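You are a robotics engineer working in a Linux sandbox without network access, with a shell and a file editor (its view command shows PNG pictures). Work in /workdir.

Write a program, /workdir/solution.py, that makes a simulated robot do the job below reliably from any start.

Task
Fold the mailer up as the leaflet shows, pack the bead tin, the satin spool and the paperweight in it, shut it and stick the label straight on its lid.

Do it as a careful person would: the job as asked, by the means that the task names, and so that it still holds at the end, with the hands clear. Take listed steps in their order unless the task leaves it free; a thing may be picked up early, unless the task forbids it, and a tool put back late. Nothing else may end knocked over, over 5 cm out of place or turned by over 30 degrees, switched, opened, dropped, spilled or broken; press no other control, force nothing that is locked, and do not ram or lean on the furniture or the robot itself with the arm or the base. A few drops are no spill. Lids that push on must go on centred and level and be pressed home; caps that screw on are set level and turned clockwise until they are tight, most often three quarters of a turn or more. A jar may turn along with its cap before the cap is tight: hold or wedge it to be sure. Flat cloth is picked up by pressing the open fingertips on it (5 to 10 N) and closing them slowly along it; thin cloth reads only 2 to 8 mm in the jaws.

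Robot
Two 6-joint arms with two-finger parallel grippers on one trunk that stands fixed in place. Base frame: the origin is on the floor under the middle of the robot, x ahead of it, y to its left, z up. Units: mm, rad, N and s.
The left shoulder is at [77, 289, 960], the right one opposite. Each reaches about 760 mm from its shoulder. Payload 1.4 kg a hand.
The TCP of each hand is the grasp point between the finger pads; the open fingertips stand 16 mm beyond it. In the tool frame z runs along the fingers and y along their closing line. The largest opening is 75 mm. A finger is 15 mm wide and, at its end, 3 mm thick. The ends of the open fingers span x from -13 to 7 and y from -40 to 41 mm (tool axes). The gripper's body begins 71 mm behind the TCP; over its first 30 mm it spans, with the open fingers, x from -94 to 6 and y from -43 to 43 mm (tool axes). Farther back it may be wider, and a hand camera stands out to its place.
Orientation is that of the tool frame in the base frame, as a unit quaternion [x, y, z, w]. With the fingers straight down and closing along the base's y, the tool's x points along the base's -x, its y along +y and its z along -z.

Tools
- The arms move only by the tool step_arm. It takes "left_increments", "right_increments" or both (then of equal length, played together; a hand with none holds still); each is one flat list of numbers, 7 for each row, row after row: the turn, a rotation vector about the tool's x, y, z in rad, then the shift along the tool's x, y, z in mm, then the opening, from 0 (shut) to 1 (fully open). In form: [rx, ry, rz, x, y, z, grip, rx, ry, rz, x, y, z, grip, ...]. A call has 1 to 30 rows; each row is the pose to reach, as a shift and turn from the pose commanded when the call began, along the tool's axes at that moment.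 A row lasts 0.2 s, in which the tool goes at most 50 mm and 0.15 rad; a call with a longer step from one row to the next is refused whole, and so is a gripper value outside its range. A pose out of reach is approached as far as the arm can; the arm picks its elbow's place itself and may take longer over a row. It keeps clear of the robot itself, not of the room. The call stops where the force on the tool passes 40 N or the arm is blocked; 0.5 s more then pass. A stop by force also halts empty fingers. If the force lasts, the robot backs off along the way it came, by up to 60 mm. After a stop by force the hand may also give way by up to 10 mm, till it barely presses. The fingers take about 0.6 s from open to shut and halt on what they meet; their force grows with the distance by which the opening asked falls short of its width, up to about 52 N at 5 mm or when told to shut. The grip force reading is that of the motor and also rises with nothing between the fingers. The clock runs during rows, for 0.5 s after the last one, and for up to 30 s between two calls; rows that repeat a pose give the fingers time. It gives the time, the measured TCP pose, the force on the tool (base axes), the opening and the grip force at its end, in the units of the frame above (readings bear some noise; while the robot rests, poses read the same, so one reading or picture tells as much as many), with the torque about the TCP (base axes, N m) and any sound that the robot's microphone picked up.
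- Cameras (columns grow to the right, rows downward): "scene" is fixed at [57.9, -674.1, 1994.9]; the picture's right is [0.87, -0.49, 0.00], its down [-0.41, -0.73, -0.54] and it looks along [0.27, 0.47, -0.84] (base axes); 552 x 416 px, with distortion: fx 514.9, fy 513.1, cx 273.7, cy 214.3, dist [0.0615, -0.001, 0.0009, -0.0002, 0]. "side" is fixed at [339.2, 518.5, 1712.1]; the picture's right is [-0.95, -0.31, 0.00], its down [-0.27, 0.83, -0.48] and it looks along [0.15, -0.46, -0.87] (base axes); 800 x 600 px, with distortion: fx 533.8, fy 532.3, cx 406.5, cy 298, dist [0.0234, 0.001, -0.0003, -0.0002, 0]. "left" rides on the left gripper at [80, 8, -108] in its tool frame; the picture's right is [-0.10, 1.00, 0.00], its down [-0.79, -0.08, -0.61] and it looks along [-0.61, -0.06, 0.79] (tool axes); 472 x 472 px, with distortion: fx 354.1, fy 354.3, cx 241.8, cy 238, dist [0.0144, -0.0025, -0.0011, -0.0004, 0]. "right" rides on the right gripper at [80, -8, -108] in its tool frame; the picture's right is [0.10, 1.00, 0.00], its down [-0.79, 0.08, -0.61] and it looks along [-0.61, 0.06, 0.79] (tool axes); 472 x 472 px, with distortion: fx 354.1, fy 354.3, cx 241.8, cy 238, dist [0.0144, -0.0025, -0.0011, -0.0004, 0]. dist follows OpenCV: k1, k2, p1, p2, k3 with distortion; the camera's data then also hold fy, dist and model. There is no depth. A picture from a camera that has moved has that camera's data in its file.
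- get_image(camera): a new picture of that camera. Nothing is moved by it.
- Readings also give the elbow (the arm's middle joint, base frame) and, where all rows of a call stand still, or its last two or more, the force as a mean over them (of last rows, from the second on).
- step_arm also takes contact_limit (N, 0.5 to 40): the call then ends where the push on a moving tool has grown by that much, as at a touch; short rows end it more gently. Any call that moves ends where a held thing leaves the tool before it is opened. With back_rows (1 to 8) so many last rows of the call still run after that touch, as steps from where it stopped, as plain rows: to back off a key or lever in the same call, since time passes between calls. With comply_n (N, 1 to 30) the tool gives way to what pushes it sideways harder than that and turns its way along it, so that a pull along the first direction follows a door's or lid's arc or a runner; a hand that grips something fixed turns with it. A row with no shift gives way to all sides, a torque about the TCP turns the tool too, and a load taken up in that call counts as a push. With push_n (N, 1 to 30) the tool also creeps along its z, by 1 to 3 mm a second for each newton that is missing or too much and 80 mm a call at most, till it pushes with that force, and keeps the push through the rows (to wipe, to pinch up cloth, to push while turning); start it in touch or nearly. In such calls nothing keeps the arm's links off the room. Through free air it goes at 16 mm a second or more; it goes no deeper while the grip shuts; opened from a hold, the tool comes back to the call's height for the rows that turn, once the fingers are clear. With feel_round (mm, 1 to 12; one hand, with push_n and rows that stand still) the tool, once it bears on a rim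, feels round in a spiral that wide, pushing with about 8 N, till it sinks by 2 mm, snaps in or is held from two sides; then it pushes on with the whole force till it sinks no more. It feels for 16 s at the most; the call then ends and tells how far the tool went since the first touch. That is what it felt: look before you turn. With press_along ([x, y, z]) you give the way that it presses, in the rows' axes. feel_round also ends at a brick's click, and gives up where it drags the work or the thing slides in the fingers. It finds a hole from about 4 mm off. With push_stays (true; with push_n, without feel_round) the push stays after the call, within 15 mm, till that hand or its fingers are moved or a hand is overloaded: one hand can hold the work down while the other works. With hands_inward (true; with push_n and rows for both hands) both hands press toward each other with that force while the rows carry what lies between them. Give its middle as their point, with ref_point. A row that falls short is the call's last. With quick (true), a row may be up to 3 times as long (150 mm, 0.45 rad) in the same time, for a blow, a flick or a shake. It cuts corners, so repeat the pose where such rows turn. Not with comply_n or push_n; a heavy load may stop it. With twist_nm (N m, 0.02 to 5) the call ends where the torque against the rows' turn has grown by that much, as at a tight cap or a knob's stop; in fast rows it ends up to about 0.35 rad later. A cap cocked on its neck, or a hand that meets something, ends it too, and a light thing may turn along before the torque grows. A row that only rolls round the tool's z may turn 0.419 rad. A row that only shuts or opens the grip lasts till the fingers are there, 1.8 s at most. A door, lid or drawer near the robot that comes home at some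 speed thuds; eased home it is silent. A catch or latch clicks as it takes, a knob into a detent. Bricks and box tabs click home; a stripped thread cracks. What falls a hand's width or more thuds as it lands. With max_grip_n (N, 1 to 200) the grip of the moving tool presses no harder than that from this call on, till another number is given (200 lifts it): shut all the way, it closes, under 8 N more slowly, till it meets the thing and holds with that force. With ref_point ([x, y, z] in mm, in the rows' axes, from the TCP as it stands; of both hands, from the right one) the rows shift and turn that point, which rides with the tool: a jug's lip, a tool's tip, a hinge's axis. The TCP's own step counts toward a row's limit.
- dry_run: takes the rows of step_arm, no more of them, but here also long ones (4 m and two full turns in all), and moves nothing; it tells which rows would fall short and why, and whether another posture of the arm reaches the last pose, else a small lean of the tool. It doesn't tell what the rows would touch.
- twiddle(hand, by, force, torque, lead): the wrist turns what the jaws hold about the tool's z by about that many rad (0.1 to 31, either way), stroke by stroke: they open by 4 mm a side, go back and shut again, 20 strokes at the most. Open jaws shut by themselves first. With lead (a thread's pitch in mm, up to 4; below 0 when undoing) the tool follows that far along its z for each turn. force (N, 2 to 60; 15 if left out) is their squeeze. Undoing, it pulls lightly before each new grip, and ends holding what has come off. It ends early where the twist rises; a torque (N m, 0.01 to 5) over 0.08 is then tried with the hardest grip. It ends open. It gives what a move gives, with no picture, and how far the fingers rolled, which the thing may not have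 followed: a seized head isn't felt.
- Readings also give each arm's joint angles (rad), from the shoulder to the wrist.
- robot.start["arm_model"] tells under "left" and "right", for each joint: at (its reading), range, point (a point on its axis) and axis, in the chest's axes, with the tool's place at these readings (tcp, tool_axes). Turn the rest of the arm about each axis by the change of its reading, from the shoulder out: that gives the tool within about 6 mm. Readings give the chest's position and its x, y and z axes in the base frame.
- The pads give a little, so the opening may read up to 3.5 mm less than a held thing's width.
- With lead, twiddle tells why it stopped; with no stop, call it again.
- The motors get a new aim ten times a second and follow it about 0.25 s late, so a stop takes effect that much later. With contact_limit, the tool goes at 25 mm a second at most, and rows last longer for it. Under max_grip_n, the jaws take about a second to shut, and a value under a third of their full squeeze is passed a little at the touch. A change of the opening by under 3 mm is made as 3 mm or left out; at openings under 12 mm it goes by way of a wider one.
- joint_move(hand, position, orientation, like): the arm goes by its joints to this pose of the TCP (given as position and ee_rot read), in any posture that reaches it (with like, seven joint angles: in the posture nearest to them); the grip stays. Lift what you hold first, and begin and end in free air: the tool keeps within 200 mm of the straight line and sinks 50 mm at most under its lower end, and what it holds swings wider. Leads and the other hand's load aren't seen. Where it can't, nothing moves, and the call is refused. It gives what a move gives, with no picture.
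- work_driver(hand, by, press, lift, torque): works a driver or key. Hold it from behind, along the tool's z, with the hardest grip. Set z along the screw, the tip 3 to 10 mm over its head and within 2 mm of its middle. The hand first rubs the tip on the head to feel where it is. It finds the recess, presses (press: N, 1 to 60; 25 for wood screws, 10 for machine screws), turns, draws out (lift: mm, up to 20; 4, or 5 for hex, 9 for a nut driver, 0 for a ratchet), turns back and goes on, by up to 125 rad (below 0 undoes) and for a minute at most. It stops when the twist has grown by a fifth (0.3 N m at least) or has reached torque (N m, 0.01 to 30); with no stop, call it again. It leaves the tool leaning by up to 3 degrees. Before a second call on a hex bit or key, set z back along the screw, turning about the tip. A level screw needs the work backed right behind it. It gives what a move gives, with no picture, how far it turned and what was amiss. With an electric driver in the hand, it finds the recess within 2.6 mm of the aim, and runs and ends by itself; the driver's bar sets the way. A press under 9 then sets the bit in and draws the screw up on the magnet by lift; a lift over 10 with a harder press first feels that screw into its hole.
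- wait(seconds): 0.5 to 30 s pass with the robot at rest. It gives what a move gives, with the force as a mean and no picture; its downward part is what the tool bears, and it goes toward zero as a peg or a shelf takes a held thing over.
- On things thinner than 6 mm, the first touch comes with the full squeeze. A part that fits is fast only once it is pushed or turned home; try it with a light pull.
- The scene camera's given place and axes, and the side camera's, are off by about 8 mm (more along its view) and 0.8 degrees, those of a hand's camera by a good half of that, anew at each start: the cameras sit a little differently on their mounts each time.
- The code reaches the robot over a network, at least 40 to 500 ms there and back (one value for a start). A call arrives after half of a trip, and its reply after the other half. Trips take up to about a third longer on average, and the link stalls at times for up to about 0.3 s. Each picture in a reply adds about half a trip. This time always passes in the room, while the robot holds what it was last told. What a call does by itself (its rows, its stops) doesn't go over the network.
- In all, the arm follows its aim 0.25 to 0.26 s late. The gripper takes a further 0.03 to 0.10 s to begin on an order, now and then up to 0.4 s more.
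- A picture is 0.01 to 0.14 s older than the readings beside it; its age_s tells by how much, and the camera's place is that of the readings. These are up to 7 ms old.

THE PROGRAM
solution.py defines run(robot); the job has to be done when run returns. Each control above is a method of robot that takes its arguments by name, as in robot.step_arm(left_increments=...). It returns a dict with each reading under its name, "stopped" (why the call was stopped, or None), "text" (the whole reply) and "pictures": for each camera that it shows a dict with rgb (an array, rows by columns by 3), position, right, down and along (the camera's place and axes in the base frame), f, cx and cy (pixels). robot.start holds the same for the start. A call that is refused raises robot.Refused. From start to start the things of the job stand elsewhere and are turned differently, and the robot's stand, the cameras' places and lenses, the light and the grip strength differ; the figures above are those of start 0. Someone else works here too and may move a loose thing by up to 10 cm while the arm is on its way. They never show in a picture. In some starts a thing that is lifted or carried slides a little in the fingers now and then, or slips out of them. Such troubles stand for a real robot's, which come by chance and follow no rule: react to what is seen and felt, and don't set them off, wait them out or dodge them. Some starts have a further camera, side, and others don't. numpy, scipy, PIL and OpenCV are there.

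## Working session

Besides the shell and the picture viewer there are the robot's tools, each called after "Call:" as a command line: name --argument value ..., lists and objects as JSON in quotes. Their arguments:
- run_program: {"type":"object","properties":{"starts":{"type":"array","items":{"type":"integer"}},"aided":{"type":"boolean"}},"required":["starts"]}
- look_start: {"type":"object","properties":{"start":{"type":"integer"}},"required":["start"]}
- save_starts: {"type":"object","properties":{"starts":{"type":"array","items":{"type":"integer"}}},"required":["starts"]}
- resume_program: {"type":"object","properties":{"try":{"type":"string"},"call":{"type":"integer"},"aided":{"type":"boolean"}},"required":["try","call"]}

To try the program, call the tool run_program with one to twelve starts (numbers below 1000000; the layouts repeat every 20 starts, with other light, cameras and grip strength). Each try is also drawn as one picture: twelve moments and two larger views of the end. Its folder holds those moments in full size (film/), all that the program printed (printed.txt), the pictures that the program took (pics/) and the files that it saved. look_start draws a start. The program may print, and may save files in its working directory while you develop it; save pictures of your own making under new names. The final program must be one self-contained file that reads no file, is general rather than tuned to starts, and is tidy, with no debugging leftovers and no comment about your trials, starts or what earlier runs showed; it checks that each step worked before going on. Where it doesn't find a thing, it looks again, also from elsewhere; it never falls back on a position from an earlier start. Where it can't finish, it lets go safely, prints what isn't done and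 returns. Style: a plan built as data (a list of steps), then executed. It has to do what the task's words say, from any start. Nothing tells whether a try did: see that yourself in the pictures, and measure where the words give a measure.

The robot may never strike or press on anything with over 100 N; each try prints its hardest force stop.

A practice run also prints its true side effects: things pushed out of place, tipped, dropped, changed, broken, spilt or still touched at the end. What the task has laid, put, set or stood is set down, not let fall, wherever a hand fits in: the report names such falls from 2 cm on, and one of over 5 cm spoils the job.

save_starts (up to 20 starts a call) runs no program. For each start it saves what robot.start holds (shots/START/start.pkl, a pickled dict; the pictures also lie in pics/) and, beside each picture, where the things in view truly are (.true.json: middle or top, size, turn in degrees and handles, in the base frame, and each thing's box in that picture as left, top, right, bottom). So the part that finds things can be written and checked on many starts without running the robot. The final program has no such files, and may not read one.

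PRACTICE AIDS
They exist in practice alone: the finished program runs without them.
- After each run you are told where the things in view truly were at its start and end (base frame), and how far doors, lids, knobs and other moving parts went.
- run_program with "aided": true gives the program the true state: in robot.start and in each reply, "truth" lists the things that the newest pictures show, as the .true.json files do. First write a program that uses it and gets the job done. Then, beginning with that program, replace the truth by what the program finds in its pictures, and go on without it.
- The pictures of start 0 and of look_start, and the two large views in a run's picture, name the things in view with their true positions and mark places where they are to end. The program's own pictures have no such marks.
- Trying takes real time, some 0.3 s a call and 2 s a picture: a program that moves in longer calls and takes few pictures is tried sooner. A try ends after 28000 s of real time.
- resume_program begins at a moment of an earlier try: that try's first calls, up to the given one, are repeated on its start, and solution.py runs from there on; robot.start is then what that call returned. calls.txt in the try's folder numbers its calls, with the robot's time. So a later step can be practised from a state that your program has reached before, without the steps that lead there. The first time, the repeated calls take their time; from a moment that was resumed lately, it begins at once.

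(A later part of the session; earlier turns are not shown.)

```bash
cd /workdir && cat src/45_look.py src/50_moves.py
```

```text
    # ------------------------------------------------------------ looking

    def rest_pose(self, arm):
        """Where a hand waits, and its camera sees the whole mailer from its own side, from as far off as its reach allows."""
        y = 40 * round(self.box.p[1] / 40)
        if (arm.name, y) not in self.rests:
            poses, costs, target = [], [], vec(385, y, TABLE + 50)
            for bearing, rise, distance, roll in product(range(110, 146, 5), range(38, 51, 3), range(380, 501, 15), (-10, 0, 10)):
                ray = -turn(Z, arm.side * bearing) @ vec(cosd(rise), 0, sind(rise))
                R = turn(ray, roll) @ hand(arm.side * bearing + 180, 64 - rise, arm.side * bearing + 180)
                poses.append(Pose(target - distance * ray - R @ arm.true_mount().p, R))
                costs.append(((bearing - 120) / 10) ** 2 + ((rise - 46) / 4) ** 2 + (roll / 12) ** 2 - distance / 20)
            self.rests[arm.name, y] = poses[np.argmin(np.where(arm.posture(poses)[1] > 0.1, costs, np.inf))]
        return self.rests[arm.name, y]

    def resting(self, arm):
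        return np.linalg.norm(arm.goal.p - self.rest_pose(arm).p) < 12

    def view(self, name):
        """A picture with its camera's true place."""
        camera, arm = self.picture(name), getattr(self, name, None)
        camera.pose = arm.pose * arm.true_mount() if arm else self.fixed.get(name, camera.pose)
        hide_robot(camera, self.arms)
        if self.woods.get(name) is None:
            self.woods[name] = camera.wood(80)
        if self.woods[name] is None:
            camera.free[:] = 0
        else:
            camera.balance(self.woods[name])
        return camera

    def views(self):
        for arm in self.arms:
            if not self.resting(arm):
                self.leave(arm)
        self.settle()
        return [self.view(name) for name in ("left", "right", *self.fixed)]

    def aside(self, arm, wide):
        return arm.sweep(Pose((300, arm.side * wide, 960), hand(arm.side * 10)), OPENING)

    def find_blank(self):
        """Take the hands aside, and find the flat blank and, by it, the fixed cameras."""
        names, self.fixed = [name for name in self.robot.start["pictures"] if name not in ("left", "right")], {}
        for wide in (430, 520, 330):
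            self.play({arm: self.aside(arm, wide) for arm in self.arms})
            cameras = [self.view(name) for name in names]
            half = [point for cut in CUTS for point in cut]
            score, self.box = spot(cameras, "mailer", TABLE, np.array(half + [(x, -y) for x, y in half[::-1]]), range(-60, 61, 2), 20,
                                   lambda grid: grid[..., 0] > 150)
            for name, camera in zip(names, cameras):
                share, placed, _ = place_camera(camera, self.box, [np.zeros(6)], (14, 8, 5, 3), (0.015, 8))
                LOG(' blank', name, round(score, 2), round(share, 2), self.box.p, round(self.box.yaw))
                if share > 0.4:
                    self.fixed[name] = placed.pose
            if self.fixed:
                return cameras
        raise Failed("the mailer is not to be seen")

    def view_poses(self, arm, count):
        """Joint readings from which a hand sees the blank well, as unlike each other as its reach allows."""
        rng = np.random.default_rng(0)
        poses = []
        for _ in range(600):
            R = hand(rng.uniform(-110, 110)) @ turn(Y, rng.uniform(-5, 35)) @ turn(X, rng.uniform(-25, 25))
            target = self.box((rng.uniform(-20, 90), rng.uniform(-60, 60), 0))
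            pose = Pose(target - R @ (unit(vec(-0.4, 0, 0.92)) * rng.uniform(230, 300) + vec(80, 0, -124)), R)
            if pose.p[2] > 835 and pose.p[0] > 270 and self.box.inv()(pose.p)[0] < 150:
                poses.append(pose)
        q, room = arm.posture(poses)
        q = q[room > 0.12]
        scaled = q * vec(2, 2, 1.5, 2, 2, 1)
        chosen = [int(np.argmin(np.abs(q[:, 5]) + np.abs(q[:, 4] - 1.57)))]
        while len(chosen) < min(count, len(q)):
            chosen.append(int(np.linalg.norm(scaled[:, None] - scaled[chosen], axis=2).min(axis=1).argmax()))
        return q[sorted(chosen, key=lambda i: q[i, 5])]

    def calibrate(self, arm):
        """Look at the blank from many postures, last from the hand's place of rest, and fit the arm's errors to that."""
        views, seeds = [], [vec(a, b, 0, 0, 0, 0) for a in (0, -2, 2) for b in (0, -2, 2)]
        arm.errors = ARM_PRIOR[0].copy()
        for q in [*self.view_poses(arm, 9), None]:
            self.play({arm: arm.sweep(self.rest_pose(arm)) if q is None else arm.sweep_joints(q)})
            self.settle()
            camera = self.picture(arm.name).at(arm.pose * arm.true_mount())
            share, placed, edges = place_camera(camera, self.box, seeds, (30 if len(views) < 3 else 14, 14, 8, 5, 4))
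            if share > 0.62:
                views.append((arm.q, arm.drift, placed, edges))
                fit_arm(arm, views, self.box)
        misfit = fit_arm(arm, views, self.box, finger_ends([v[2] for v in views], arm.true_mount())) if len(views) > 5 else np.inf
        LOG(arm.name, len(views), round(misfit, 2), (arm.errors - ARM_PRIOR[0]) / ARM_PRIOR[1])
        if misfit > 2.5:
            raise Failed(f"the {arm.name} hand's pictures of the blank do not fit together")

    def on_table(self, grid):
        return (self.edge.inv()(grid)[..., 0] > 10) & (self.things["leaflet"].distance(grid) > 10) & (grid[..., 0] < self.things["leaflet"].pose.p[0] + 40)

    def survey(self, cameras):
        """Find the table's edge and what stands round the mailer."""
        blank = self.box(FLAT_EDGES[0])[:, 0]
        self.edge = spot(cameras, "table", TABLE, np.array([(30, 260), (0, 260), (0, -260), (30, -260)]), range(-12, 13, 2), 30,
                         lambda grid: (np.abs(grid[..., 0] - blank.min() + 35) < 50) & (np.abs(grid[..., 1] - self.box.p[1]) < 40))[1]
        foot = spot(cameras, "leaflet", TABLE, np.array([(60, 205), (0, 205), (0, -205), (60, -205)]), range(-12, 13, 2), 30,
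                    lambda grid: (grid[..., 0] > blank.max()) & (np.abs(grid[..., 1] - self.box.p[1]) < 130))[1]
        self.things = {"leaflet": Slab(foot * Pose(R=turn(Y, -66)), [(-20, 260), (340, 260), (340, -260), (-20, -260)], -100, 4)}
        self.find_items(cameras)
        row = np.array([self.items[name].p for name in ITEMS])
        along = np.linalg.svd(row - row.mean(axis=0))[2][0]
        self.things["board"] = block(flat(*row.mean(axis=0)[:2], np.degrees(np.arctan2(along[1], along[0]))), 133, 63, BOARD + 1)
        self.find_feeder(cameras)
        LOG(' survey edge', self.edge.p, round(self.edge.yaw), 'foot', foot.p, round(foot.yaw), 'board', self.things["board"].pose.p, round(self.things["board"].pose.yaw))

    def find_items(self, cameras):
        for name in (name for name in ITEMS if name not in self.done):
            score, pose = spot(cameras, name, TABLE + 22, closed(26 * np.array(ROUND)), [0], 14, self.on_table)
            LOG('  item', name, round(score, 2), solid_error(name, pose))
            if score > 0.08:
                self.note_item(name, pose)
            elif name not in self.items:
                raise Failed(f"the {name} is not to be seen")

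    def note_item(self, name, pose):
        on_board = "board" not in self.things or self.things["board"].distance(vec(*pose.p[:2], TABLE)) < 0
        self.items[name] = flat(*pose.p[:2], pose.yaw, TABLE + ITEM + BOARD * on_board)
        self.things[name] = Slab(flat(*pose.p[:2], 0), 29 * np.array(ROUND[::3]), -50, ITEM + BOARD)

    def find_feeder(self, cameras):
        """Find the label's feeder, and look at the label from above."""
        arm, square = self.left, 62 * np.array([(1, 1), (1, -1), (-1, -1), (-1, 1)])
        score, feeder = spot(cameras, "feeder", TABLE + FEEDER / 2, closed(square), range(-45, 45, 10), 20,
                             lambda grid: self.on_table(grid) & (self.edge.inv()(grid)[..., 0] > 50))
        LOG('  feeder', round(score, 2), feeder.p)
        self.things["feeder"] = block(flat(*feeder.p[:2], feeder.yaw), 80, 80, FEEDER + 1)
        near, mount = flat(feeder.p[0] - 25, feeder.p[1], 0, TABLE + FEEDER), arm.true_mount()
        Rs = [hand(yaw) @ turn(Y, lean) for lean in (0, 10, -10, 20, -20) for yaw in (0, 25, -25, 50)]
        poses = [Pose(near.p - R @ (mount.p + 270 * unit(vec(-0.34, 0, 0.94))), R) for R in Rs]
        self.travel(arm, poses[np.argmax(np.minimum(arm.posture(poses)[1], 0.15))], OPENING)
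        self.settle()
        self.items["label"] = find_solid(self.view(arm.name), "label", LABEL, 0, near, range(-60, 61, 5))
        self.things["feeder"] = block(self.items["label"] * Pose((39, 0, -FEEDER)), 62, 62, FEEDER + 1)

    def set_up(self):
        def measure():
            cameras = self.find_blank()
            for arm in self.arms:
                self.calibrate(arm)
                if arm is self.left:
                    self.play({arm: self.aside(arm, 480)})
            self.play({self.left: self.left.sweep(self.rest_pose(self.left))})
            for name, camera in zip([name for name in self.robot.start["pictures"] if name not in ("left", "right")], cameras):
                camera.pose = self.fixed.get(name, camera.pose)
            self.survey(cameras + self.views())
            self.done.add("set up")

        return 0, measure

    def look(self):
        self.cameras = self.views()
        self.estimate(self.cameras)
        self.stirred = set()

    # ------------------------------------------------------------ moving about

    def other(self, arm):
        return self.right if arm is self.left else self.left

    def room(self, arm, rows, angles=None, touching=(), other_rows=None, finger=0, slack=6):
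        """For each thing, the room round an arm in each of these rows. The fingers, or one, may meet the touching panels."""
        centres, radii = balls = arm_balls(arm, rows)
        free = hand_balls(arm.side)[:FINGER_BALLS, 4] * finger >= 0
        room = {name: (thing.distance(centres) - radii)[:, FINGER_BALLS * (name in touching):].min(axis=1) for name, thing in self.things.items()}
        room["table"] = (centres[..., 2] - radii - TABLE)[:, FINGER_BALLS:].min(axis=1)
        tips = centres[:, :6]
        room["table's edge"] = np.where(tips[..., 2] < TABLE + 20, self.edge.inv()(tips)[..., 0], 1000).min(axis=1)
        for name, pose in panel_poses(self.box, {**self.angles, **(angles or {})}).items():
            gaps = Slab(pose, PANELS[name][3], 0, CARD).distance(centres) - radii
            gaps[:, :FINGER_BALLS] += slack + 1000 * free * (name in touching)
            room[name] = gaps.min(axis=1)
        sent = arm_balls(arm, rows, sent=True)
        room["stand"] = (PLINTH.distance(sent[0]) - radii).min(axis=1)
        room["trunk"] = (TRUNK.distance(sent[0]) - radii)[:, :-10].min(axis=1)
        if other_rows != []:
            other = self.other(arm)
            other_rows = other_rows or [(other.aim, other.grip, other.wrench)]
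            theirs, theirs_sent = arm_balls(other, other_rows), arm_balls(other, other_rows, sent=True)
            room["other arm"] = np.min([gap(balls, theirs), gap(sent, theirs) + 4, gap(balls, theirs_sent) + 4, gap(sent, theirs_sent) + 4], axis=0)
        return room

    def clearance(self, arm, rows, **options):
        """The least room round an arm along these rows, and what it is to."""
        return min((gaps.min(), name) for name, gaps in self.room(arm, rows, **options).items())

    def lack(self, arm, stops, opening):
        """How much room a way through these joint readings lacks. It should have that of its ends, and more away from them."""
        rows = arm.sweep_joints(*stops, opening=opening, pace=0.028)
        tips, lacks = arm.chain(np.array([row[0] for row in rows]))[0], {}
        away = [0.1 * np.linalg.norm(tips - tips[end], axis=1) for end in (0, -1)]
        for name, gaps in self.room(arm, rows).items():
            lacks[name] = np.maximum(0, np.minimum(np.minimum(gaps[0] + away[0], gaps[-1] + away[1]), 18) - gaps)
        worst = max(lacks, key=lambda name: lacks[name].max())
        return lacks[worst].max() + 0.02 * np.sum(list(lacks.values())), worst

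    def travel(self, arm, pose, opening=None, must=False):
        """Take a hand through free air to a pose: by the first plain way that leaves room, or else by one mended at random."""
        def aside(p, back, up, *level):
            return p.shifted(vec(*level or (0, 0), up) - back * p.R[:, 2])

        here, rng, shifts = arm.goal, np.random.default_rng(0), [(0, 60), (70, 0), (50, 80), (0, 150)]
        shifts += list(rng.uniform((0, 0, -70, -90), (80, 110, 60, 90), (14, 4)))
        q, joints = arm.posture([pose] + [aside(p, *shift) for p in (here, pose) for shift in shifts])
        if joints[0] < 0.03:
            raise Failed(f"the {arm.name} hand cannot reach {pose.p.round()}")
        goal, (outs, ins) = q[0], np.split(np.where(joints[1:, None] > 0.05, q[1:], np.repeat([arm.aim, q[0]], len(shifts), axis=0)), 2)
        ways = [(arm.aim, goal)] + [way for out, back in zip(outs, ins) for way in ((out, goal), (arm.aim, back), (out, back))]
        best = (np.inf,)
        for i in range(220):
            if i < len(ways):
                way = np.linspace(*ways[i], 3)
            else:
                way = best[2] + rng.normal(0, rng.choice((0.05, 0.12, 0.3)), (3, 6)) * vec(0.6, 0.6, 0.6, 1, 1, 1.5) * (rng.random((3, 1)) < 0.6)
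                way = np.clip(way, np.maximum(arm.limits[:, 0] + 0.08, vec(-9, -9, 0.36, -9, -9, -9)), arm.limits[:, 1] - 0.08)
            best = min(best, (*self.lack(arm, [*way, goal], opening), way), key=lambda b: b[0])
            if best[0] < 2.5 + i / 60:
                break
        if best[0] > 2.5: LOG('   travel', arm.name, round(best[0]), best[1], i)
        if best[0] > 14 and not must:
            raise Failed(f"the {arm.name} hand finds no way past the {best[1]}")
        self.play({arm: arm.sweep_joints(*best[2], goal, opening=opening)})

    def leave(self, arm):
        self.travel(arm, self.rest_pose(arm), OPENING, must=True)

    def let_go(self):
        """After a mishap: stop pressing, open the fingers a little, draw the hands back and take them away."""
        self.stirred.add("floor")
        for arm in sorted(self.arms, key=lambda arm: arm.name == self.holder):
            arm.load = 0.0
            for away in (-arm.pose.R[:, 2], Z, unit(Z + arm.side * Y), Z / 1000):
                try:
                    if arm.pose.p[2] < TABLE + 240:
                        here = arm.pose
                        self.move(arm, Press(), here, arm.opening + 14, here, here, here.shifted(45 * away), step=8, max_grip_n=200)
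                    self.leave(arm)
                    break
                except (Failed, self.robot.Refused) as trouble:
                    print(f"drawing back: {trouble}")
        self.holder, self.down = None, 0

    def crease(self, name, along=0.0):
        """A crease's frame as it stands now, moved along the crease."""
        return panel_poses(self.box, self.angles)[PANELS[name][0]] * crease_frame(name) * Pose((0, along, 0))

    def key_rows(self, arm, keys):
        """Rows for a list of Keys, and the least room that the joints have in them."""
        q, room = arm.posture([key.pose for key in keys])
        at, force, torque = np.swapaxes([(key.pose.R @ key.press.at, key.press.force, key.press.torque) for key in keys], 0, 1)
        return list(zip(q, [key.opening / OPENING for key in keys], np.c_[force, np.cross(at, force) + torque])), room

    def rate(self, arm, keys, touching):
        """How much room a stroke leaves, and to what."""
        rows, joints = self.key_rows(arm, keys)
        if joints.min() < 0.04:
            return -100.0, "reach"
        return min([(joints.min() * 150, "joints")] + [self.clearance(arm, [row], angles=key.angles, touching=touching, other_rows=[])
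                                                       for row, key in zip(rows, keys)])

    def pins(self, spots, down, work):
        """Keys in which fingertips bear on one of these spots, each with how near the work comes to shifting it."""
        leans = [(0, 0)] + [(lean, towards) for lean in (18, 36) for towards in range(0, 360, 45)]
        hands = [(hand(yaw, *lean), 0) for yaw in range(-120, 121, 30) for lean in leans]
        hands += [(hand(yaw) @ turn(Y, lean), opening) for yaw in range(-135, 136, 15) for lean in (-30, -15, 0, 15, 30, 42) for opening in PINS]
        keys = [Key(Pose((x, y, CARD + 6 * abs(R[2, 0]) + 2.7 * abs(R[2, 1])), R), opening) for x, y in spots for R, opening in hands]
        tips = np.array([key.pose(np.outer((-0.5, 0.5), Y) * key.opening) for key in keys])
        on_card = np.min([Slab(Pose(), PANELS[name][3], -99, 99).distance(tips) for name in self.lying(work)], axis=0).max(axis=1) < -7
        places, forces = np.array([key.pose(key.press.at) for key in work]), np.array([key.press.force for key in work])
        strain = np.abs(np.cross(places - self.box(tips.mean(axis=1))[:, None], forces)[..., 2]).max(axis=1)
        strain /= down * np.array([20 + key.opening / 2 for key in keys])
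        for wall in (name for name in PANELS if PANELS[name][0] == "floor"):
            edge = self.crease(wall)
            lifting = (np.cross(places - edge.p, forces) @ edge.R[:, 1]).max()
            strain = np.maximum(strain, lifting / (160 + 0.7 * down * np.maximum(0, -edge.inv()(self.box(tips))[..., 0]).mean(axis=1)))
        return [(Key(self.box * keys[i].pose, keys[i].opening), strain[i]) for i in np.nonzero(on_card & (strain < 1.15))[0]]

    def pinches(self, arm, name):
        """Keys in which a hand takes the standing front wall, or the lid by way of a flat wing, by its faces, as for pins."""
        if name == "lid":
            keys = [self.astride(name, (x, arm.side * 68), turn(Y, 90) @ hand(yaw) @ turn(Y, lean * arm.side * np.sign(yaw)), {}, 30)
                    for x in (190, 198) for yaw in (-90, 90) for lean in (38, 48, 58, 68)]
        else:
            keys = [self.astride(name, (-106, arm.side * y), turn(Y, -90) @ hand(yaw) @ turn(Y, lean), {name: max(86, self.angles[name])}, 22)
                    for y in (0, 18, 35, 50) for yaw in (-90, 90) for lean in (-30, -15, 0, 15, 30, 45)]
        for key in keys:
            key.pinch = True
        return [(key, 0.0) for key in keys]

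    def lying(self, work):
        """The panels that stay flat on the table during a stroke."""
        poses = panel_poses(self.box, {**self.angles, **next(key for key in work if key.peak).angles})
        return [name for name, pose in poses.items() if pose(np.c_[PANELS[name][3], np.zeros(len(PANELS[name][3]))])[:, 2].max() < TABLE + 4]

    def best_pin(self, arm, spots, down, work):
        """How well, and in what Key, a hand can best hold the mailer while the other works: at a spot, or by a named panel."""
        named = isinstance(spots, str)
        options = self.pinches(arm, spots) if named else self.pins(spots, down, work)
        if not options:
            return -np.inf, None
        rows, joints = self.key_rows(arm, [key.backed(up) for up in (0, 45) for key, _ in options])
        fit = np.nonzero(joints.reshape(2, -1).min(axis=0) > 0.1)[0]
        if not len(fit):
            return -np.inf, None
        keys, strain = zip(*[options[i] for i in fit])
        hardest = max(work, key=lambda key: np.linalg.norm(key.press.force[:2]))
        rows = [(*rows[i][:2], self.bracing(key.pose, down, hardest).wrench(key.pose)) for i, key in zip(fit, keys)]
        work_rows, touching = self.key_rows(self.other(arm), work)[0], self.lying(work) + [spots, arm.name + " lid wing"][:named * (1 + (spots == "lid"))]
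        rooms = [self.room(arm, rows, key.angles, touching, [] if i else work_rows[::2], slack=0) for i, key in enumerate(work[1::5] + [key for key in work if key.peak])]
        room = np.min([gaps for room in rooms for gaps in room.values()], axis=0)
        score = np.minimum(room, 16) + 0.05 * room - 6 * np.array(strain)
        score -= [10 * (1 + key.pose.R[2, 2]) + 0.08 * max(0, arm.side * (self.box.p[1] - key.pose.p[1])) for key in keys]
        best = score.argmax()
        P = self.box.inv() * keys[best].pose; LOG('   pin', arm.name, P.p, keys[best].opening, P.R[:, 0], P.R[:, 2], 'twist', round(strain[best], 2), min((round(g[best]), n) for r in rooms for n, g in r.items()))
        return score[best], keys[best]

    def bracing(self, pose, down, key):
        """What a pinning hand presses with, so as to take most of what the other hand pushes with."""
        push = key.press.force * vec(1, 1, 0)
        share = np.clip(1 - 0.35 * down / (np.linalg.norm(push) + 1e-6), 0.4, 1)
        return Press(-down * Z - share * push, torque=-share * np.cross(key.pose(key.press.at) - pose.p, push) * Z)
```

```bash
cd /workdir && cat src/60_fold.py
```

```text
    # ------------------------------------------------------------ ways to fold

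    def follow(self, arm, keys, step=4.0):
        """Play a stroke; the other hand, if it pins the mailer, braces against it."""
        rows = {arm: arm.line(*[stop for key in keys for stop in (key.opening, key.press, key.pose)], step=step)}
        if self.down:
            holder = self.other(arm)
            rows[holder], pose = [], holder.goal
            for q, _, wrench in rows[arm]:
                brace = self.bracing(pose, self.down, Key(Pose(arm.true_chain(q)[0]), 0, Press(wrench[:3])))
                rows[holder].append((holder.aim, holder.grip, brace.wrench(pose)))
        try:
            return self.play(rows)
        except Slipped:
            return self.follow(arm, keys[-1:] * 3)

    def pin(self, arm, key, down):
        """Hold the mailer down with the fingertips."""
        self.travel(arm, key.backed(45).pose, key.opening)
        self.move(arm, key.backed(8).pose, step=10)
        if key.pinch:
            self.move(arm, key.pose, key.pose, 0.0, *[key.pose] * 4, step=4)
        self.move(arm, key.pose, Press(-down * Z), key.pose, key.pose, step=3)
        self.holder, self.down = arm.name, down

    def unpin(self, arm, key):
        if key.pinch:
            self.move(arm, Press(), arm.goal, arm.goal, key.opening, *[arm.goal] * 3)
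        self.move(arm, Press(), arm.goal, arm.goal.shifted(6 * Z), arm.goal.shifted(-45 * arm.goal.R[:, 2]), step=8)
        self.holder, self.down = None, 0

    def catch_key(self, name, along, length, R, angle, out=0.0, up=0.0, squeeze=0.0, down=0.0, lift=0.0):
        """The outer fingertip of the open hand against a panel's far edge. R is given in the crease's frame."""
        crease, opening = self.crease(name, along), 24.0
        corner = vec(-6 * np.sign(R[2, 0]) * min(1, 7 * abs(R[2, 0])), opening / 2 * np.sign(R[0, 1]), 0)
        radial = vec(cosd(angle), 0, sind(angle))
        edge = length * radial + vec(out, 0, up - CARD / 2 + 2.7 * abs(R[2, 1]))
        force = lift * np.cross(radial, Y) - squeeze * radial - down * Z
        return Key(crease * Pose(edge - R @ corner, R), opening, Press(crease.R @ force, corner), {name: angle})

    def touch_keys(self, name, spot, Rs, opening, finger, angles, moment=0.0, about=None):
        """For each of these turns of the hand, the Key with a fingertip (0: both) at a spot of a panel, where it touches
        the face or its rim, and presses so as to turn the crease named by about. A moment below 0 is one on the inner face."""
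        poses = panel_poses(self.box, {**self.angles, **angles})
        panel, crease = poses[name], poses[PANELS[about or name][0]] * crease_frame(about or name)
        way = np.copysign(1, moment)
        panel = panel * Pose((0, 0, CARD * (way < 0)), np.diag([1, 1, way]))
        points, directions = np.hstack([finger_edges(opening, side) for side in ((finger,) if finger else (-1, 1))])
        face = COVER if name == "lid" and self.angles["tuck"] < 20 else PANELS[name][3]
        tip, outline, each = vec(0, opening / 2 * finger, 0), Slab(Pose(), face, -99, 99), np.arange(len(Rs))
        local = vec(*spot, 0) + (points - tip) @ Rs.swapaxes(1, 2) @ panel.R
        beyond = local[..., :2] @ outline.normals.T - outline.offsets
        heights = np.where(beyond.max(axis=2) <= 0, local[..., 2], -1000)
        first, near = heights.argmax(axis=1), heights > heights.max(axis=1, keepdims=True) - 0.3
        places, at = panel((*spot, 0)) - np.outer(heights[each, first], panel.R[:, 2]) - Rs @ tip, near @ points / near.sum(axis=1)[:, None]
        places[:, 2] = np.maximum(places[:, 2], TABLE - (Rs[:, 2] @ points.T).min(axis=1))
        rims = np.cross(Z, outline.normals[beyond[each, first].argmax(axis=1)] @ np.eye(2, 3)) @ panel.R.T
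        across = unit(np.cross(rims, (Rs @ directions[first, :, None])[..., 0]))
        normals = np.where(points[first, 2:] < 0, across * np.sign(across @ panel.R[:, 2:]), panel.R[:, 2])
        levers = way * np.cross(places + (Rs @ at[..., None])[..., 0] - crease.p, crease.R[:, 1])
        slants = np.degrees(np.arccos(np.clip((normals * unit(levers)).sum(axis=1), -1, 1)))
        ways = unit(normals + 0.22 * unit(levers))
        forces = ways * abs(moment) / np.maximum((ways * levers).sum(axis=1), 0.4 * np.linalg.norm(levers, axis=1))[:, None]
        return [Key(Pose(p, R), opening, Press(f, a), angles, slant) for p, R, f, a, slant in zip(places, Rs, forces, at, slants)]

    def best_turns(self, arm, stages, touching, finger, other_rows, depth):
        """From Keys for each stage of a stroke, choose one a stage: with room, square to the panel, and turning little."""
        totals, paths, last = None, None, None
        for keys in stages:
            keys = [key for key in keys if key.slant < 58 and key.press.at[2] > -depth and key.pose((0, 0, -85))[2] > TABLE + 25]
            rows, joints = self.key_rows(arm, keys) if keys else ([], np.zeros(0))
            fit = np.nonzero(joints > 0.08)[0]
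            if not len(fit):
                return np.inf, None
            keys, rows = [keys[i] for i in fit], [rows[i] for i in fit]
            room = np.min([120 * joints[fit], *self.room(arm, rows, keys[0].angles, touching, other_rows, finger).values()], axis=0)
            costs = np.maximum(0, 22 - room) ** 2 / 12 + [max(0, key.slant - 15) ** 2 / 90 + (key.press.at[2] / 12) ** 2 for key in keys]
            q = np.array([row[0] for row in rows])
            if paths is None:
                totals, paths = costs, [[key] for key in keys]
            else:
                change = (((q[:, None] - last)[..., 3:] / 0.3) ** 2).sum(axis=2)
                both = totals + change + 0.1 * change ** 2
                totals, paths = costs + both.min(axis=1), [paths[i] + [key] for i, key in zip(both.argmin(axis=1), keys)]
            last = q
        return totals.min() / len(stages), paths[totals.argmin()]

    def push_keys(self, arm, name, spot, about, peak, grip, bends, touching, other_rows):
        """A stroke that folds a crease up to the peak and lets it spring back: (cost, keys). Panels between bend under load."""
        start = self.angles[about]
        moment = strength(about) * (1 if peak > start else -0.4)

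        def keys_at(Rs, a, load):
            angles = {about: a, **bends(a, load)}
            return self.touch_keys(name, spot, Rs, *grip, angles, float(load) * moment, about)

        radius = crease_frame(about).inv()((*spot, 0))[0]
        angles = self.to_and_fro(start, peak, max(7, np.degrees(10 / radius)))
        marks = np.linspace(min(angles)[0], max(angles)[0], 3 + int(abs(peak - start) / 28))
        loads = np.interp(marks, *np.transpose(sorted(angles[:np.argmax([load for _, load in angles]) + 1])))
        cost, path = self.best_turns(arm, [keys_at(self.box.R @ HANDS, *state) for state in zip(marks, loads)], touching, grip[1], other_rows, 15 if "ear" in name else 32)
        if path is None:
            return cost, None
        turns = Slerp(marks, Rotation.from_matrix([key.pose.R for key in path]))
        keys = [keys_at(turns([a]).as_matrix(), a, load)[0] for a, load in angles]
        keys[[a for a, _ in angles].index(peak)].peak = True
        keys = [keys[0].backed(30), *keys, keys[-1].backed(30)]
        return cost + max(0, 8 - self.rate(arm, keys, touching)[0]) ** 2 / 12, keys

    def push(self, places, about, peak, pin_spots, grips=((0, 0),), bends=lambda a, load: {}, also=(), dwell=0, down=14.0):
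        """Fold a crease by pushing at one of these (arm, panel, spot), while the other hand pins the mailer."""
        tried = [(*self.push_keys(arm, name, spot, about, peak, grip, bends, [name, *also], []), arm, name, spot, grip)
                 for arm, name, spot in places for grip in grips]
        best = (np.inf,)
        for cost, keys, arm, name, spot, grip in sorted(tried, key=lambda t: t[0])[:6]:
            if cost + 2 < best[0]:
                holder = self.other(arm)
                score, pin = self.best_pin(holder, pin_spots, down, keys)
                if pin and score < 8:
                    cost, keys = self.push_keys(arm, name, spot, about, peak, grip, bends, [name, *also], self.key_rows(holder, [pin])[0])
                    score, pin = self.best_pin(holder, pin_spots, down, keys) if keys else (-np.inf, None)
                best = min(best, (cost + max(0, 16 - score) ** 2 / 20, arm, keys, pin, name, grip, score), key=lambda b: b[0])
        LOG('  push', about, round(peak), [round(t[0], 1) for t in tried], best[0], best[4:], best[0] < 99 and (best[1].name, self.rate(best[1], best[2], [best[4], *also]), 'slant', [round(k.slant) for k in best[2][2::3]]))
        return best[0], lambda: self.perform(*best[1:4], down, dwell)

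    def stroke(self, options, touching, spots, down=14.0, at_peak=None):
        """Of these (arm, keys), play the one that leaves most room, while the other hand pins the mailer at one of the spots."""
        rated = sorted(((*self.rate(arm, keys, touching), i) for i, (arm, keys) in enumerate(options)), key=lambda r: -min(r[0], 16) + 0.01 * r[2])
        best = (-np.inf,)
        for room, what, i in rated[:5]:
            if min(room, 16) > best[0] + 2 and room > -20:
                arm, keys = options[i]
                score, pin = self.best_pin(self.other(arm), spots, down, keys)
                best = max(best, (min(room, score, 16), i, pin, room, what), key=lambda b: b[0])
        LOG('  stroke', touching, best[:2], best[3:], [(round(r[0]), r[1], r[2]) for r in rated[:6]])
        return 16 - best[0], lambda: self.perform(*options[best[1]], best[2], down, at_peak=at_peak)

    def enter(self, arm, keys):
        """Begin a stroke. If it begins by catching an edge, do that till the edge stays on the fingertip. Tells which Key is next."""
        held = [i + 1 for i, key in enumerate(keys) if key.holds]
        for _ in range(5):
            self.travel(arm, keys[0].pose, keys[0].opening)
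            if not held:
                return 1
            self.follow(arm, keys[1:held[0]]); show(self,'caught',arm)
            if np.linalg.norm(arm.pose.p - arm.goal.p) < 14:
                return held[0]
            self.move(arm, arm.goal.shifted(20 * Z), Press(), arm.goal.shifted(25 * Z), step=8)
        raise Failed("the card's edge keeps slipping off the finger")

    def track(self, arm, keys):
        """Play a stroke a little at a time, waiting for the card, and aim off by what the fingertips miss. Tells how far off."""
        off, part = np.zeros(3), []
        for i, key in enumerate(keys):
            part.append(key)
            if len(part) < 2 and not (key.firm or key.peak):
                continue
            for _ in range(4):
                self.follow(arm, [step.aimed(off) for step in part]); (i // 2 % PARTS == 0 or key.peak or _) and show(self,str([round(v) for k,v in (key.angles or {}).items()][:2]),arm)
                miss, way = key.pose.p - arm.pose.p, unit(key.press.force)
                there, blocked = miss @ way < (2.5 if key.firm or key.peak else 6), (arm.felt - key.press.force) @ way > 9
                if blocked and not there and i > 0.7 * len(keys):
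                    return off
                if not (blocked or there and key.peak):
                    off = off + 0.7 * miss
                    across = off - off @ way * way
                    off = np.clip(off @ way, -15, 40) * way + across / max(1, np.linalg.norm(across) / 14)
                if there or blocked:
                    break
                part = [key, key]
            if miss @ way > 12 and not key.peak:
                raise Failed("the card does not give way")
            part = []
        return off

    def perform(self, arm, keys, pin, down, dwell=0, at_peak=None):
        """Pin the mailer, play a stroke with a pause at its peak, and take both hands away."""
        holder, top = self.other(arm), [key.peak for key in keys].index(True) + 1
        self.stirred |= set(keys[top - 1].angles)
        self.pin(holder, pin, down); show(self,'pin',holder)
        off = self.track(arm, keys[self.enter(arm, keys):top])
        if dwell:
            self.read(self.robot.wait(seconds=dwell))
        rest = [key.aimed(off * 0.5 ** (i + 1)) for i, key in enumerate(keys[top:])]
        if at_peak:
            at_peak(arm)
        self.follow(arm, rest, step=7); show(self,'off')
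        self.angles.update({name: a if at_peak else max(self.angles[name], rest_after(a) + min(8, dwell / 2)) for name, a in keys[top - 1].angles.items()})
        self.leave(arm)
        self.unpin(holder, pin)
        self.leave(holder)

    def to_and_fro(self, start, peak, short=8.0):
        """Angles up from a little short of where a crease rests and back to short of where it will, with the share of its full load."""
        if peak < start:
            out = [(a, np.clip((a - start) / (peak - start), 0, 1)) for a in np.linspace(start + short, peak, 6)]
            return out + out[-2:0:-1]
        rest = max(start, rest_after(peak))
        up = np.linspace(start - short if start else 0, peak, 2 + int((peak - start) / 11))
        back = np.linspace(peak, rest - short, 3 + int((peak - rest) / 14))[1:]
        return [(a, np.clip((a - start) / (peak_for(start) - start), 0, 1)) for a in up] + [(a, max(0, (a - rest) / (peak - rest))) for a in back]

    def lift_keys(self, name, along, length, R, peak):
        """Catch a flat panel's far edge with a fingertip, lift it till it takes a set, and let it down again."""
        key, lift = partial(self.catch_key, name, along, length, R), strength(name) / length
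        keys = [key(0, 5, 30), key(0, 5, 5), key(0, 5), key(0, 5, 0, 0, 4), key(0, 0, 0, 11, 4), key(0, 0, 0, 11, 4)]
        for a in np.arange(0, peak + 1, 7):
            keys.append(key(a, 0, 0, np.interp(a, (0, 7, 30, 60), (9, 8, 5.5, 2.5)), 0, lift * min(1, a / 14)))
            keys[-1].holds, keys[-1].peak = a == 21, a == peak
        rest = rest_after(peak)
        return keys + [key(a, 0, 0, 2) for a in np.linspace(peak, rest, 4)[1:]] + [key(rest), key(rest, 7)]

    def around(self, keys, away):
        """A stroke with its way in from above and its way out."""
        return [keys[0].shifted(away + 30 * Z), keys[0].shifted(away), *keys, keys[-1].shifted(away), keys[-1].shifted(away + 30 * Z)]

    def astride(self, name, spot, R, angles, opening=0.0, force=(0, 0, 0)):
        """The Key with the pads either side of a panel's spot. R is given in the flat blank's frame."""
        panel = panel_poses(self.box, {**self.angles, **angles})[name]
        return Key(panel * Pose(vec(*spot, CARD / 2) - R @ PAD, R), opening, Press(panel.R @ force, PAD), angles)

    def ear_keys(self, ear, tilt):
        """Catch a flat ear's edge so that it takes a set, get the outer finger under it, and lift it to a tilt."""
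        (x, y), crease, start, keys = np.sign(PANELS[ear][1]), self.crease(ear), self.angles[ear], []
        if start < 10:
            start, keys = 8, self.lift_keys(ear, 11 * x * y, 50.4, turn(Y, 10) @ hand(-90 * y), 28)
            keys[10].peak = False
        for t in np.linspace(0, 1, 6):
            a, R = start - 8 + t * (tilt + 8 - start), turn(Y, 10 + t * (80 - tilt)) @ hand(-90 * y)
            spot = crease_frame(ear)((47 - 12 * t, (11 - 18 * t) * x * y, 0))[:2]
            keys += self.touch_keys(ear, spot, (crease.R @ R)[None], 24, np.sign(R[0, 1]), {ear: a}, min(1, 2 * t) * strength(ear))
            if len(keys) == 1:
                keys = self.around(keys, 4 * crease.R[:, 0])[:3]
        return keys

    def scoop_keys(self, ear, tilt, roll, peak):
        """Slide the outer finger in under a lifted back ear, and lift the back wall with it."""
        y, axis, low = np.sign(PANELS[ear][1][1]), self.crease("back wall"), self.angles["back wall"]
        keys = self.ear_keys(ear, tilt) if low < 8 else []
        R = self.crease(ear).R @ turn(Y, 90 - tilt) @ hand(-90 * y)
        place, corner = self.box((98, y * (EAR_Y + 4), 2.7 * cosd(tilt))), vec(0, -12 * np.sign(R[2, 1]), 0)
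        keys += [Key(Pose(place - R @ corner, R), 24, Press(-push * y * self.box.R[:, 1], corner), {ear: tilt}) for push in (2, 4)]
        for a, load in self.to_and_fro(0, peak)[1:]:
            raised, rolled = hinge(axis.p, -axis.R[:, 1], a), turn(-axis.R[:, 1], roll * a) @ R
            force = load * strength("back wall") / 40 * raised.R @ self.box.R @ vec(0, -0.8 * y, 1)
            keys.append(Key(Pose(raised(place) - rolled @ corner, rolled), 24, Press(force, corner), {"back wall": a, ear: tilt}))
            keys[-1].peak = a == peak
        return keys + [keys[-1].backed(50)]

    def handle_keys(self, ear, tilt, spins, peak):
        """Pinch a lifted front ear, raise the front wall by it, and leave the ear flat again."""
        y, low, keys, gone = np.sign(PANELS[ear][1][1]), self.angles["front wall"], self.ear_keys(ear, tilt), 0

        def pinch(a, e, spin, load=0.0, opening=0.0):
            R = crease_frame(ear).R @ turn(Y, 90) @ hand(-90 * y) @ turn(Y, -spin)
            force = turn(X, -y * e) @ Z * load * strength("front wall") / 41
            return self.astride(ear, (-95, y * 112), R, {"front wall": a, ear: e}, opening, force)

        near = pinch(low, tilt, spins[0], opening=14)
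        keys += [near.shifted(near.pose.R[:, 1] * 5 * np.sign(near.pose.R[2, 1]))] + [pinch(low, tilt, spins[0])] * 4
        for a, load in self.to_and_fro(low, peak, -4)[1:]:
            gone = max(gone, (a - low) / (peak - low))
            keys.append(pinch(a, tilt - (tilt + 12) * gone ** 1.5, np.interp(gone, (0, 1), spins), load))
            keys[-1].peak = a == peak
        free = pinch(a, 0, spins[1], opening=20)
        return keys + [pinch(a, 0, spins[1]), free, free, free.backed(45)]

    def start_wall(self, end):
        """Raise a flat wall part way by one of its ears."""
        ears, x = [f"{arm.name} {end} ear" for arm in self.arms], 1 if end == "back" else -1
        if end == "back":
            strokes = [partial(self.scoop_keys, tilt=tilt, roll=roll, peak=76) for tilt in (38, 32, 45) for roll in (0.6, 0.52, 0.45)]
        else:
            strokes = [partial(self.handle_keys, tilt=tilt, spins=spins, peak=100) for tilt in (48, 58) for spins in product((20, 0), (45, 60, 75, 30))]
        return self.stroke([(arm, stroke(ear)) for stroke in strokes for arm, ear in zip(self.arms, ears)], ears + [end + " wall"],
                           [(x * u, v) for u in (35, 22, 10, -10) for v in (-70, -45, -20, 0, 20, 45, 70)], 16)

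    def flap_spots(self):
        return [(x, s * y) for x in (-15, 15) for y in (40, 130, 160, 185) for s in (-1, 1)]

    def wall_stroke(self, end):
        """How far to fold a wall and how long to hold it there. Folded ears would meet the floor beyond the upright."""
        return (95, 0) if max(self.angles[f"{side} {end} ear"] for side in SIDES) > 45 else ({"front": 152, "back": 170}[end], 13)

    def raise_front(self):
        (peak, dwell), places = self.wall_stroke("front"), [(arm, "front wall", (-101, y)) for arm in self.arms for y in (-28, 28)]
        return self.push(places, "front wall", peak, self.flap_spots(), ((24, 1), (24, -1)), dwell=dwell, down=20)

    def lift_back(self):
        """Push at the tuck flap, as long as the lid hangs over the back wall."""
        places = [(arm, "lid", (x, arm.side * 55)) for arm in self.arms for x in (238, 250)]
        return self.push(places, "back wall", 122, self.flap_spots(), bends=lambda a, load: {"lid": self.angles["lid"] + 8 * load}, also=["tuck"])

    def raise_back(self):
        """Push at the lid's root. The lid comes to lie on the front wall, which bends it back."""
        def bends(a, load):
            root, front = HALF_X + WALL * cosd(a), self.angles["front wall"]
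            over = np.degrees(np.arctan2(WALL * (sind(front) - sind(a)) + 3, -HALF_X - WALL * cosd(front) - root)) % 360
            return {"lid": min(self.angles["lid"], over - a) if a > 120 else self.angles["lid"]}

        peak, dwell = self.wall_stroke("back")
        places = [(arm, "lid", (x, arm.side * y)) for arm in self.arms for x, y in ((130, 62), (142, 62), (130, 40))]
        return self.push(places, "back wall", peak, self.flap_spots(), bends=bends, also=["left lid wing", "right lid wing"], dwell=dwell, down=18)

    def fold_ear(self, ear):
        """Push at the ear's foot, where that does not tip its wall."""
        x, y = np.sign(PANELS[ear][1])
        return self.push([(arm, ear, (x * 63, y * 127)) for arm in self.arms], ear, 150, self.flap_spots(), dwell=4 if self.angles[ear] < 60 else 25, down=12)

    def flap_angles(self, side, outer, rolled):
        return {side + " outer wall": outer, side + " wall top": rolled / 2, side + " inner wall": rolled / 2}

    def start_side(self, side):
        """Catch a side flap's far edge and crease its inner wall."""
        s, inner = 1 if side == "left" else -1, side + " inner wall"
        strokes = [self.lift_keys(inner, along, 61.4, turn(Y, 10) @ hand(-90 * s), 77) for along in (0, -12, 12)]
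        return self.stroke([(getattr(self, side), keys + [keys[-1].backed(45)]) for keys in strokes], [inner], self.flap_spots(), 16)

    def roll_keys(self, side, x, pitch):
        """Push a side flap up and over with the inner finger, and bring it down towards the outer one. A flap that has been
        rolled before and has sprung up again is stood upright by the outer finger."""
        s, inner, outer = 1 if side == "left" else -1, side + " inner wall", side + " outer wall"
        low, bent, crease = self.angles[outer], self.angles[inner] + self.angles[side + " wall top"], self.crease(outer)
        states = [(low, bent - 10, 0), (low, bent, 0), (low, bent + 10, 0.5)] + [(a, bent + 22, 1) for a in np.linspace(low + 2, 91, 3 + int((91 - low) / 9))]
        again = bent > 75
        keys = []
        for a, b, load in states * (not again) + [(91, b, 1) for b in np.arange(172, bent + (-6 if again else 26), -8)[::-1]]:
            lean = np.interp(a + b, (45, 120, 195, 245), (34, 20, 18, 0))
            R = crease.R @ turn(Y, lean) @ hand(-90 * s) @ turn(Y, np.interp(a, (5, 70), (0, -pitch)))
            finger = -np.sign((crease.R.T @ R)[0, 1])
            spot = np.interp(a, (5, 70), (x / 2, x)), s * np.interp(a + b, (40, 70, 140, 185, 215, 270), (207, 198, 198, 207, 207, 192))
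            key, = self.touch_keys(inner, spot, R[None], 0, finger, self.flap_angles(side, a, b), load * strength(outer), outer if a < 91 else inner)
            tip, reach = key.pose.p, (0.5 - crease.inv()(key.pose.p)[0]) / cosd(lean)
            key.opening = np.interp(a + b, (70, 140), (14, 60)) if a < 91 else min(72, reach + np.interp(b, (80, 100), (15, 0)))
            key.press.at[1] += key.opening / 2 * finger
            key.pose.p = tip - R @ vec(0, key.opening / 2 * finger, 0)
            if a == 91:
                key.press.force = key.press.force * Z - 2.3 * crease.R[:, 0]
            keys.append(key)
        if again:
            keys = [Key(hinge(crease.p, crease.R[:, 1], 91 - a) * keys[0].pose, keys[0].opening, angles=self.flap_angles(side, a, bent))
                    for a in np.arange(low - 6, 88, 8)] + keys
        keys[-1].peak = True
        free = Key(keys[-1].pose.shifted(3 * crease.R[:, 0]), 26, angles=keys[-1].angles)
        return [keys[0].backed(35), keys[0].backed(15)] + keys + [free, free.shifted(45 * Z - 25 * free.pose.R[:, 2])]

    def nibble(self, arm):
        """Pinch a rolled side till its tabs are over their slots, wipe down it, and ease off so that they can sink in."""
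        for opening, force, count in ((0.0, 0, 12), (0.0, 8, 4), (8.5, 8, 10), (8.5, 0, 3), (11.0, 0, 7), (14.0, 0, 6)):
            try:
                self.move(arm, opening, Press(-force * Z), *[arm.goal if force else Pose(arm.pose.p, arm.goal.R)] * count)
            except Slipped:
                pass
            show(self, 'nib %d %d ff%.1f' % (opening, force, self.reply[arm.name + '_finger_force']), arm)

    def roll_side(self, side):
        self.done.discard(side + " tabs")
        return self.stroke([(getattr(self, side), self.roll_keys(side, x, pitch)) for x in (-18, -26, -10) for pitch in (20, 26, 32)],
                           [f"{side} {name}" for name in ("inner wall", "wall top", "outer wall", "front ear", "back ear")], "front wall", 8, self.nibble)

    def seat(self, side):
        """Press on a rolled side, so that its tabs go all the way into their slots."""
        def press():
            at = self.reach(arm, key); show(self, 'seat', arm)
            self.move(arm, *[stop for force in (6, 12, 18, 18) for stop in (Press(-force * Z), *[at.pose] * 5)]); show(self, 'seated', arm)
            self.unpin(arm, at); show(self, 'off')
            self.leave(arm)
            self.done.add(side + " tabs")

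        keys = [(arm, Key(self.box * Pose((x, SIDES[side] * 82, WALL + CARD + 1), hand(yaw) @ turn(X, lean)), 0), abs(lean) / 5 + abs(x) / 10)
                for arm in self.arms for x in (0, -15, -28) for yaw in (-90, -70, 70, 90) for lean in (-12, 0, 12)]
        cost, arm, key = self.best_key(keys, [f"{side} {name}" for name in ("wall top", "inner wall", "outer wall", "front ear", "back ear")])
        return cost, press
```

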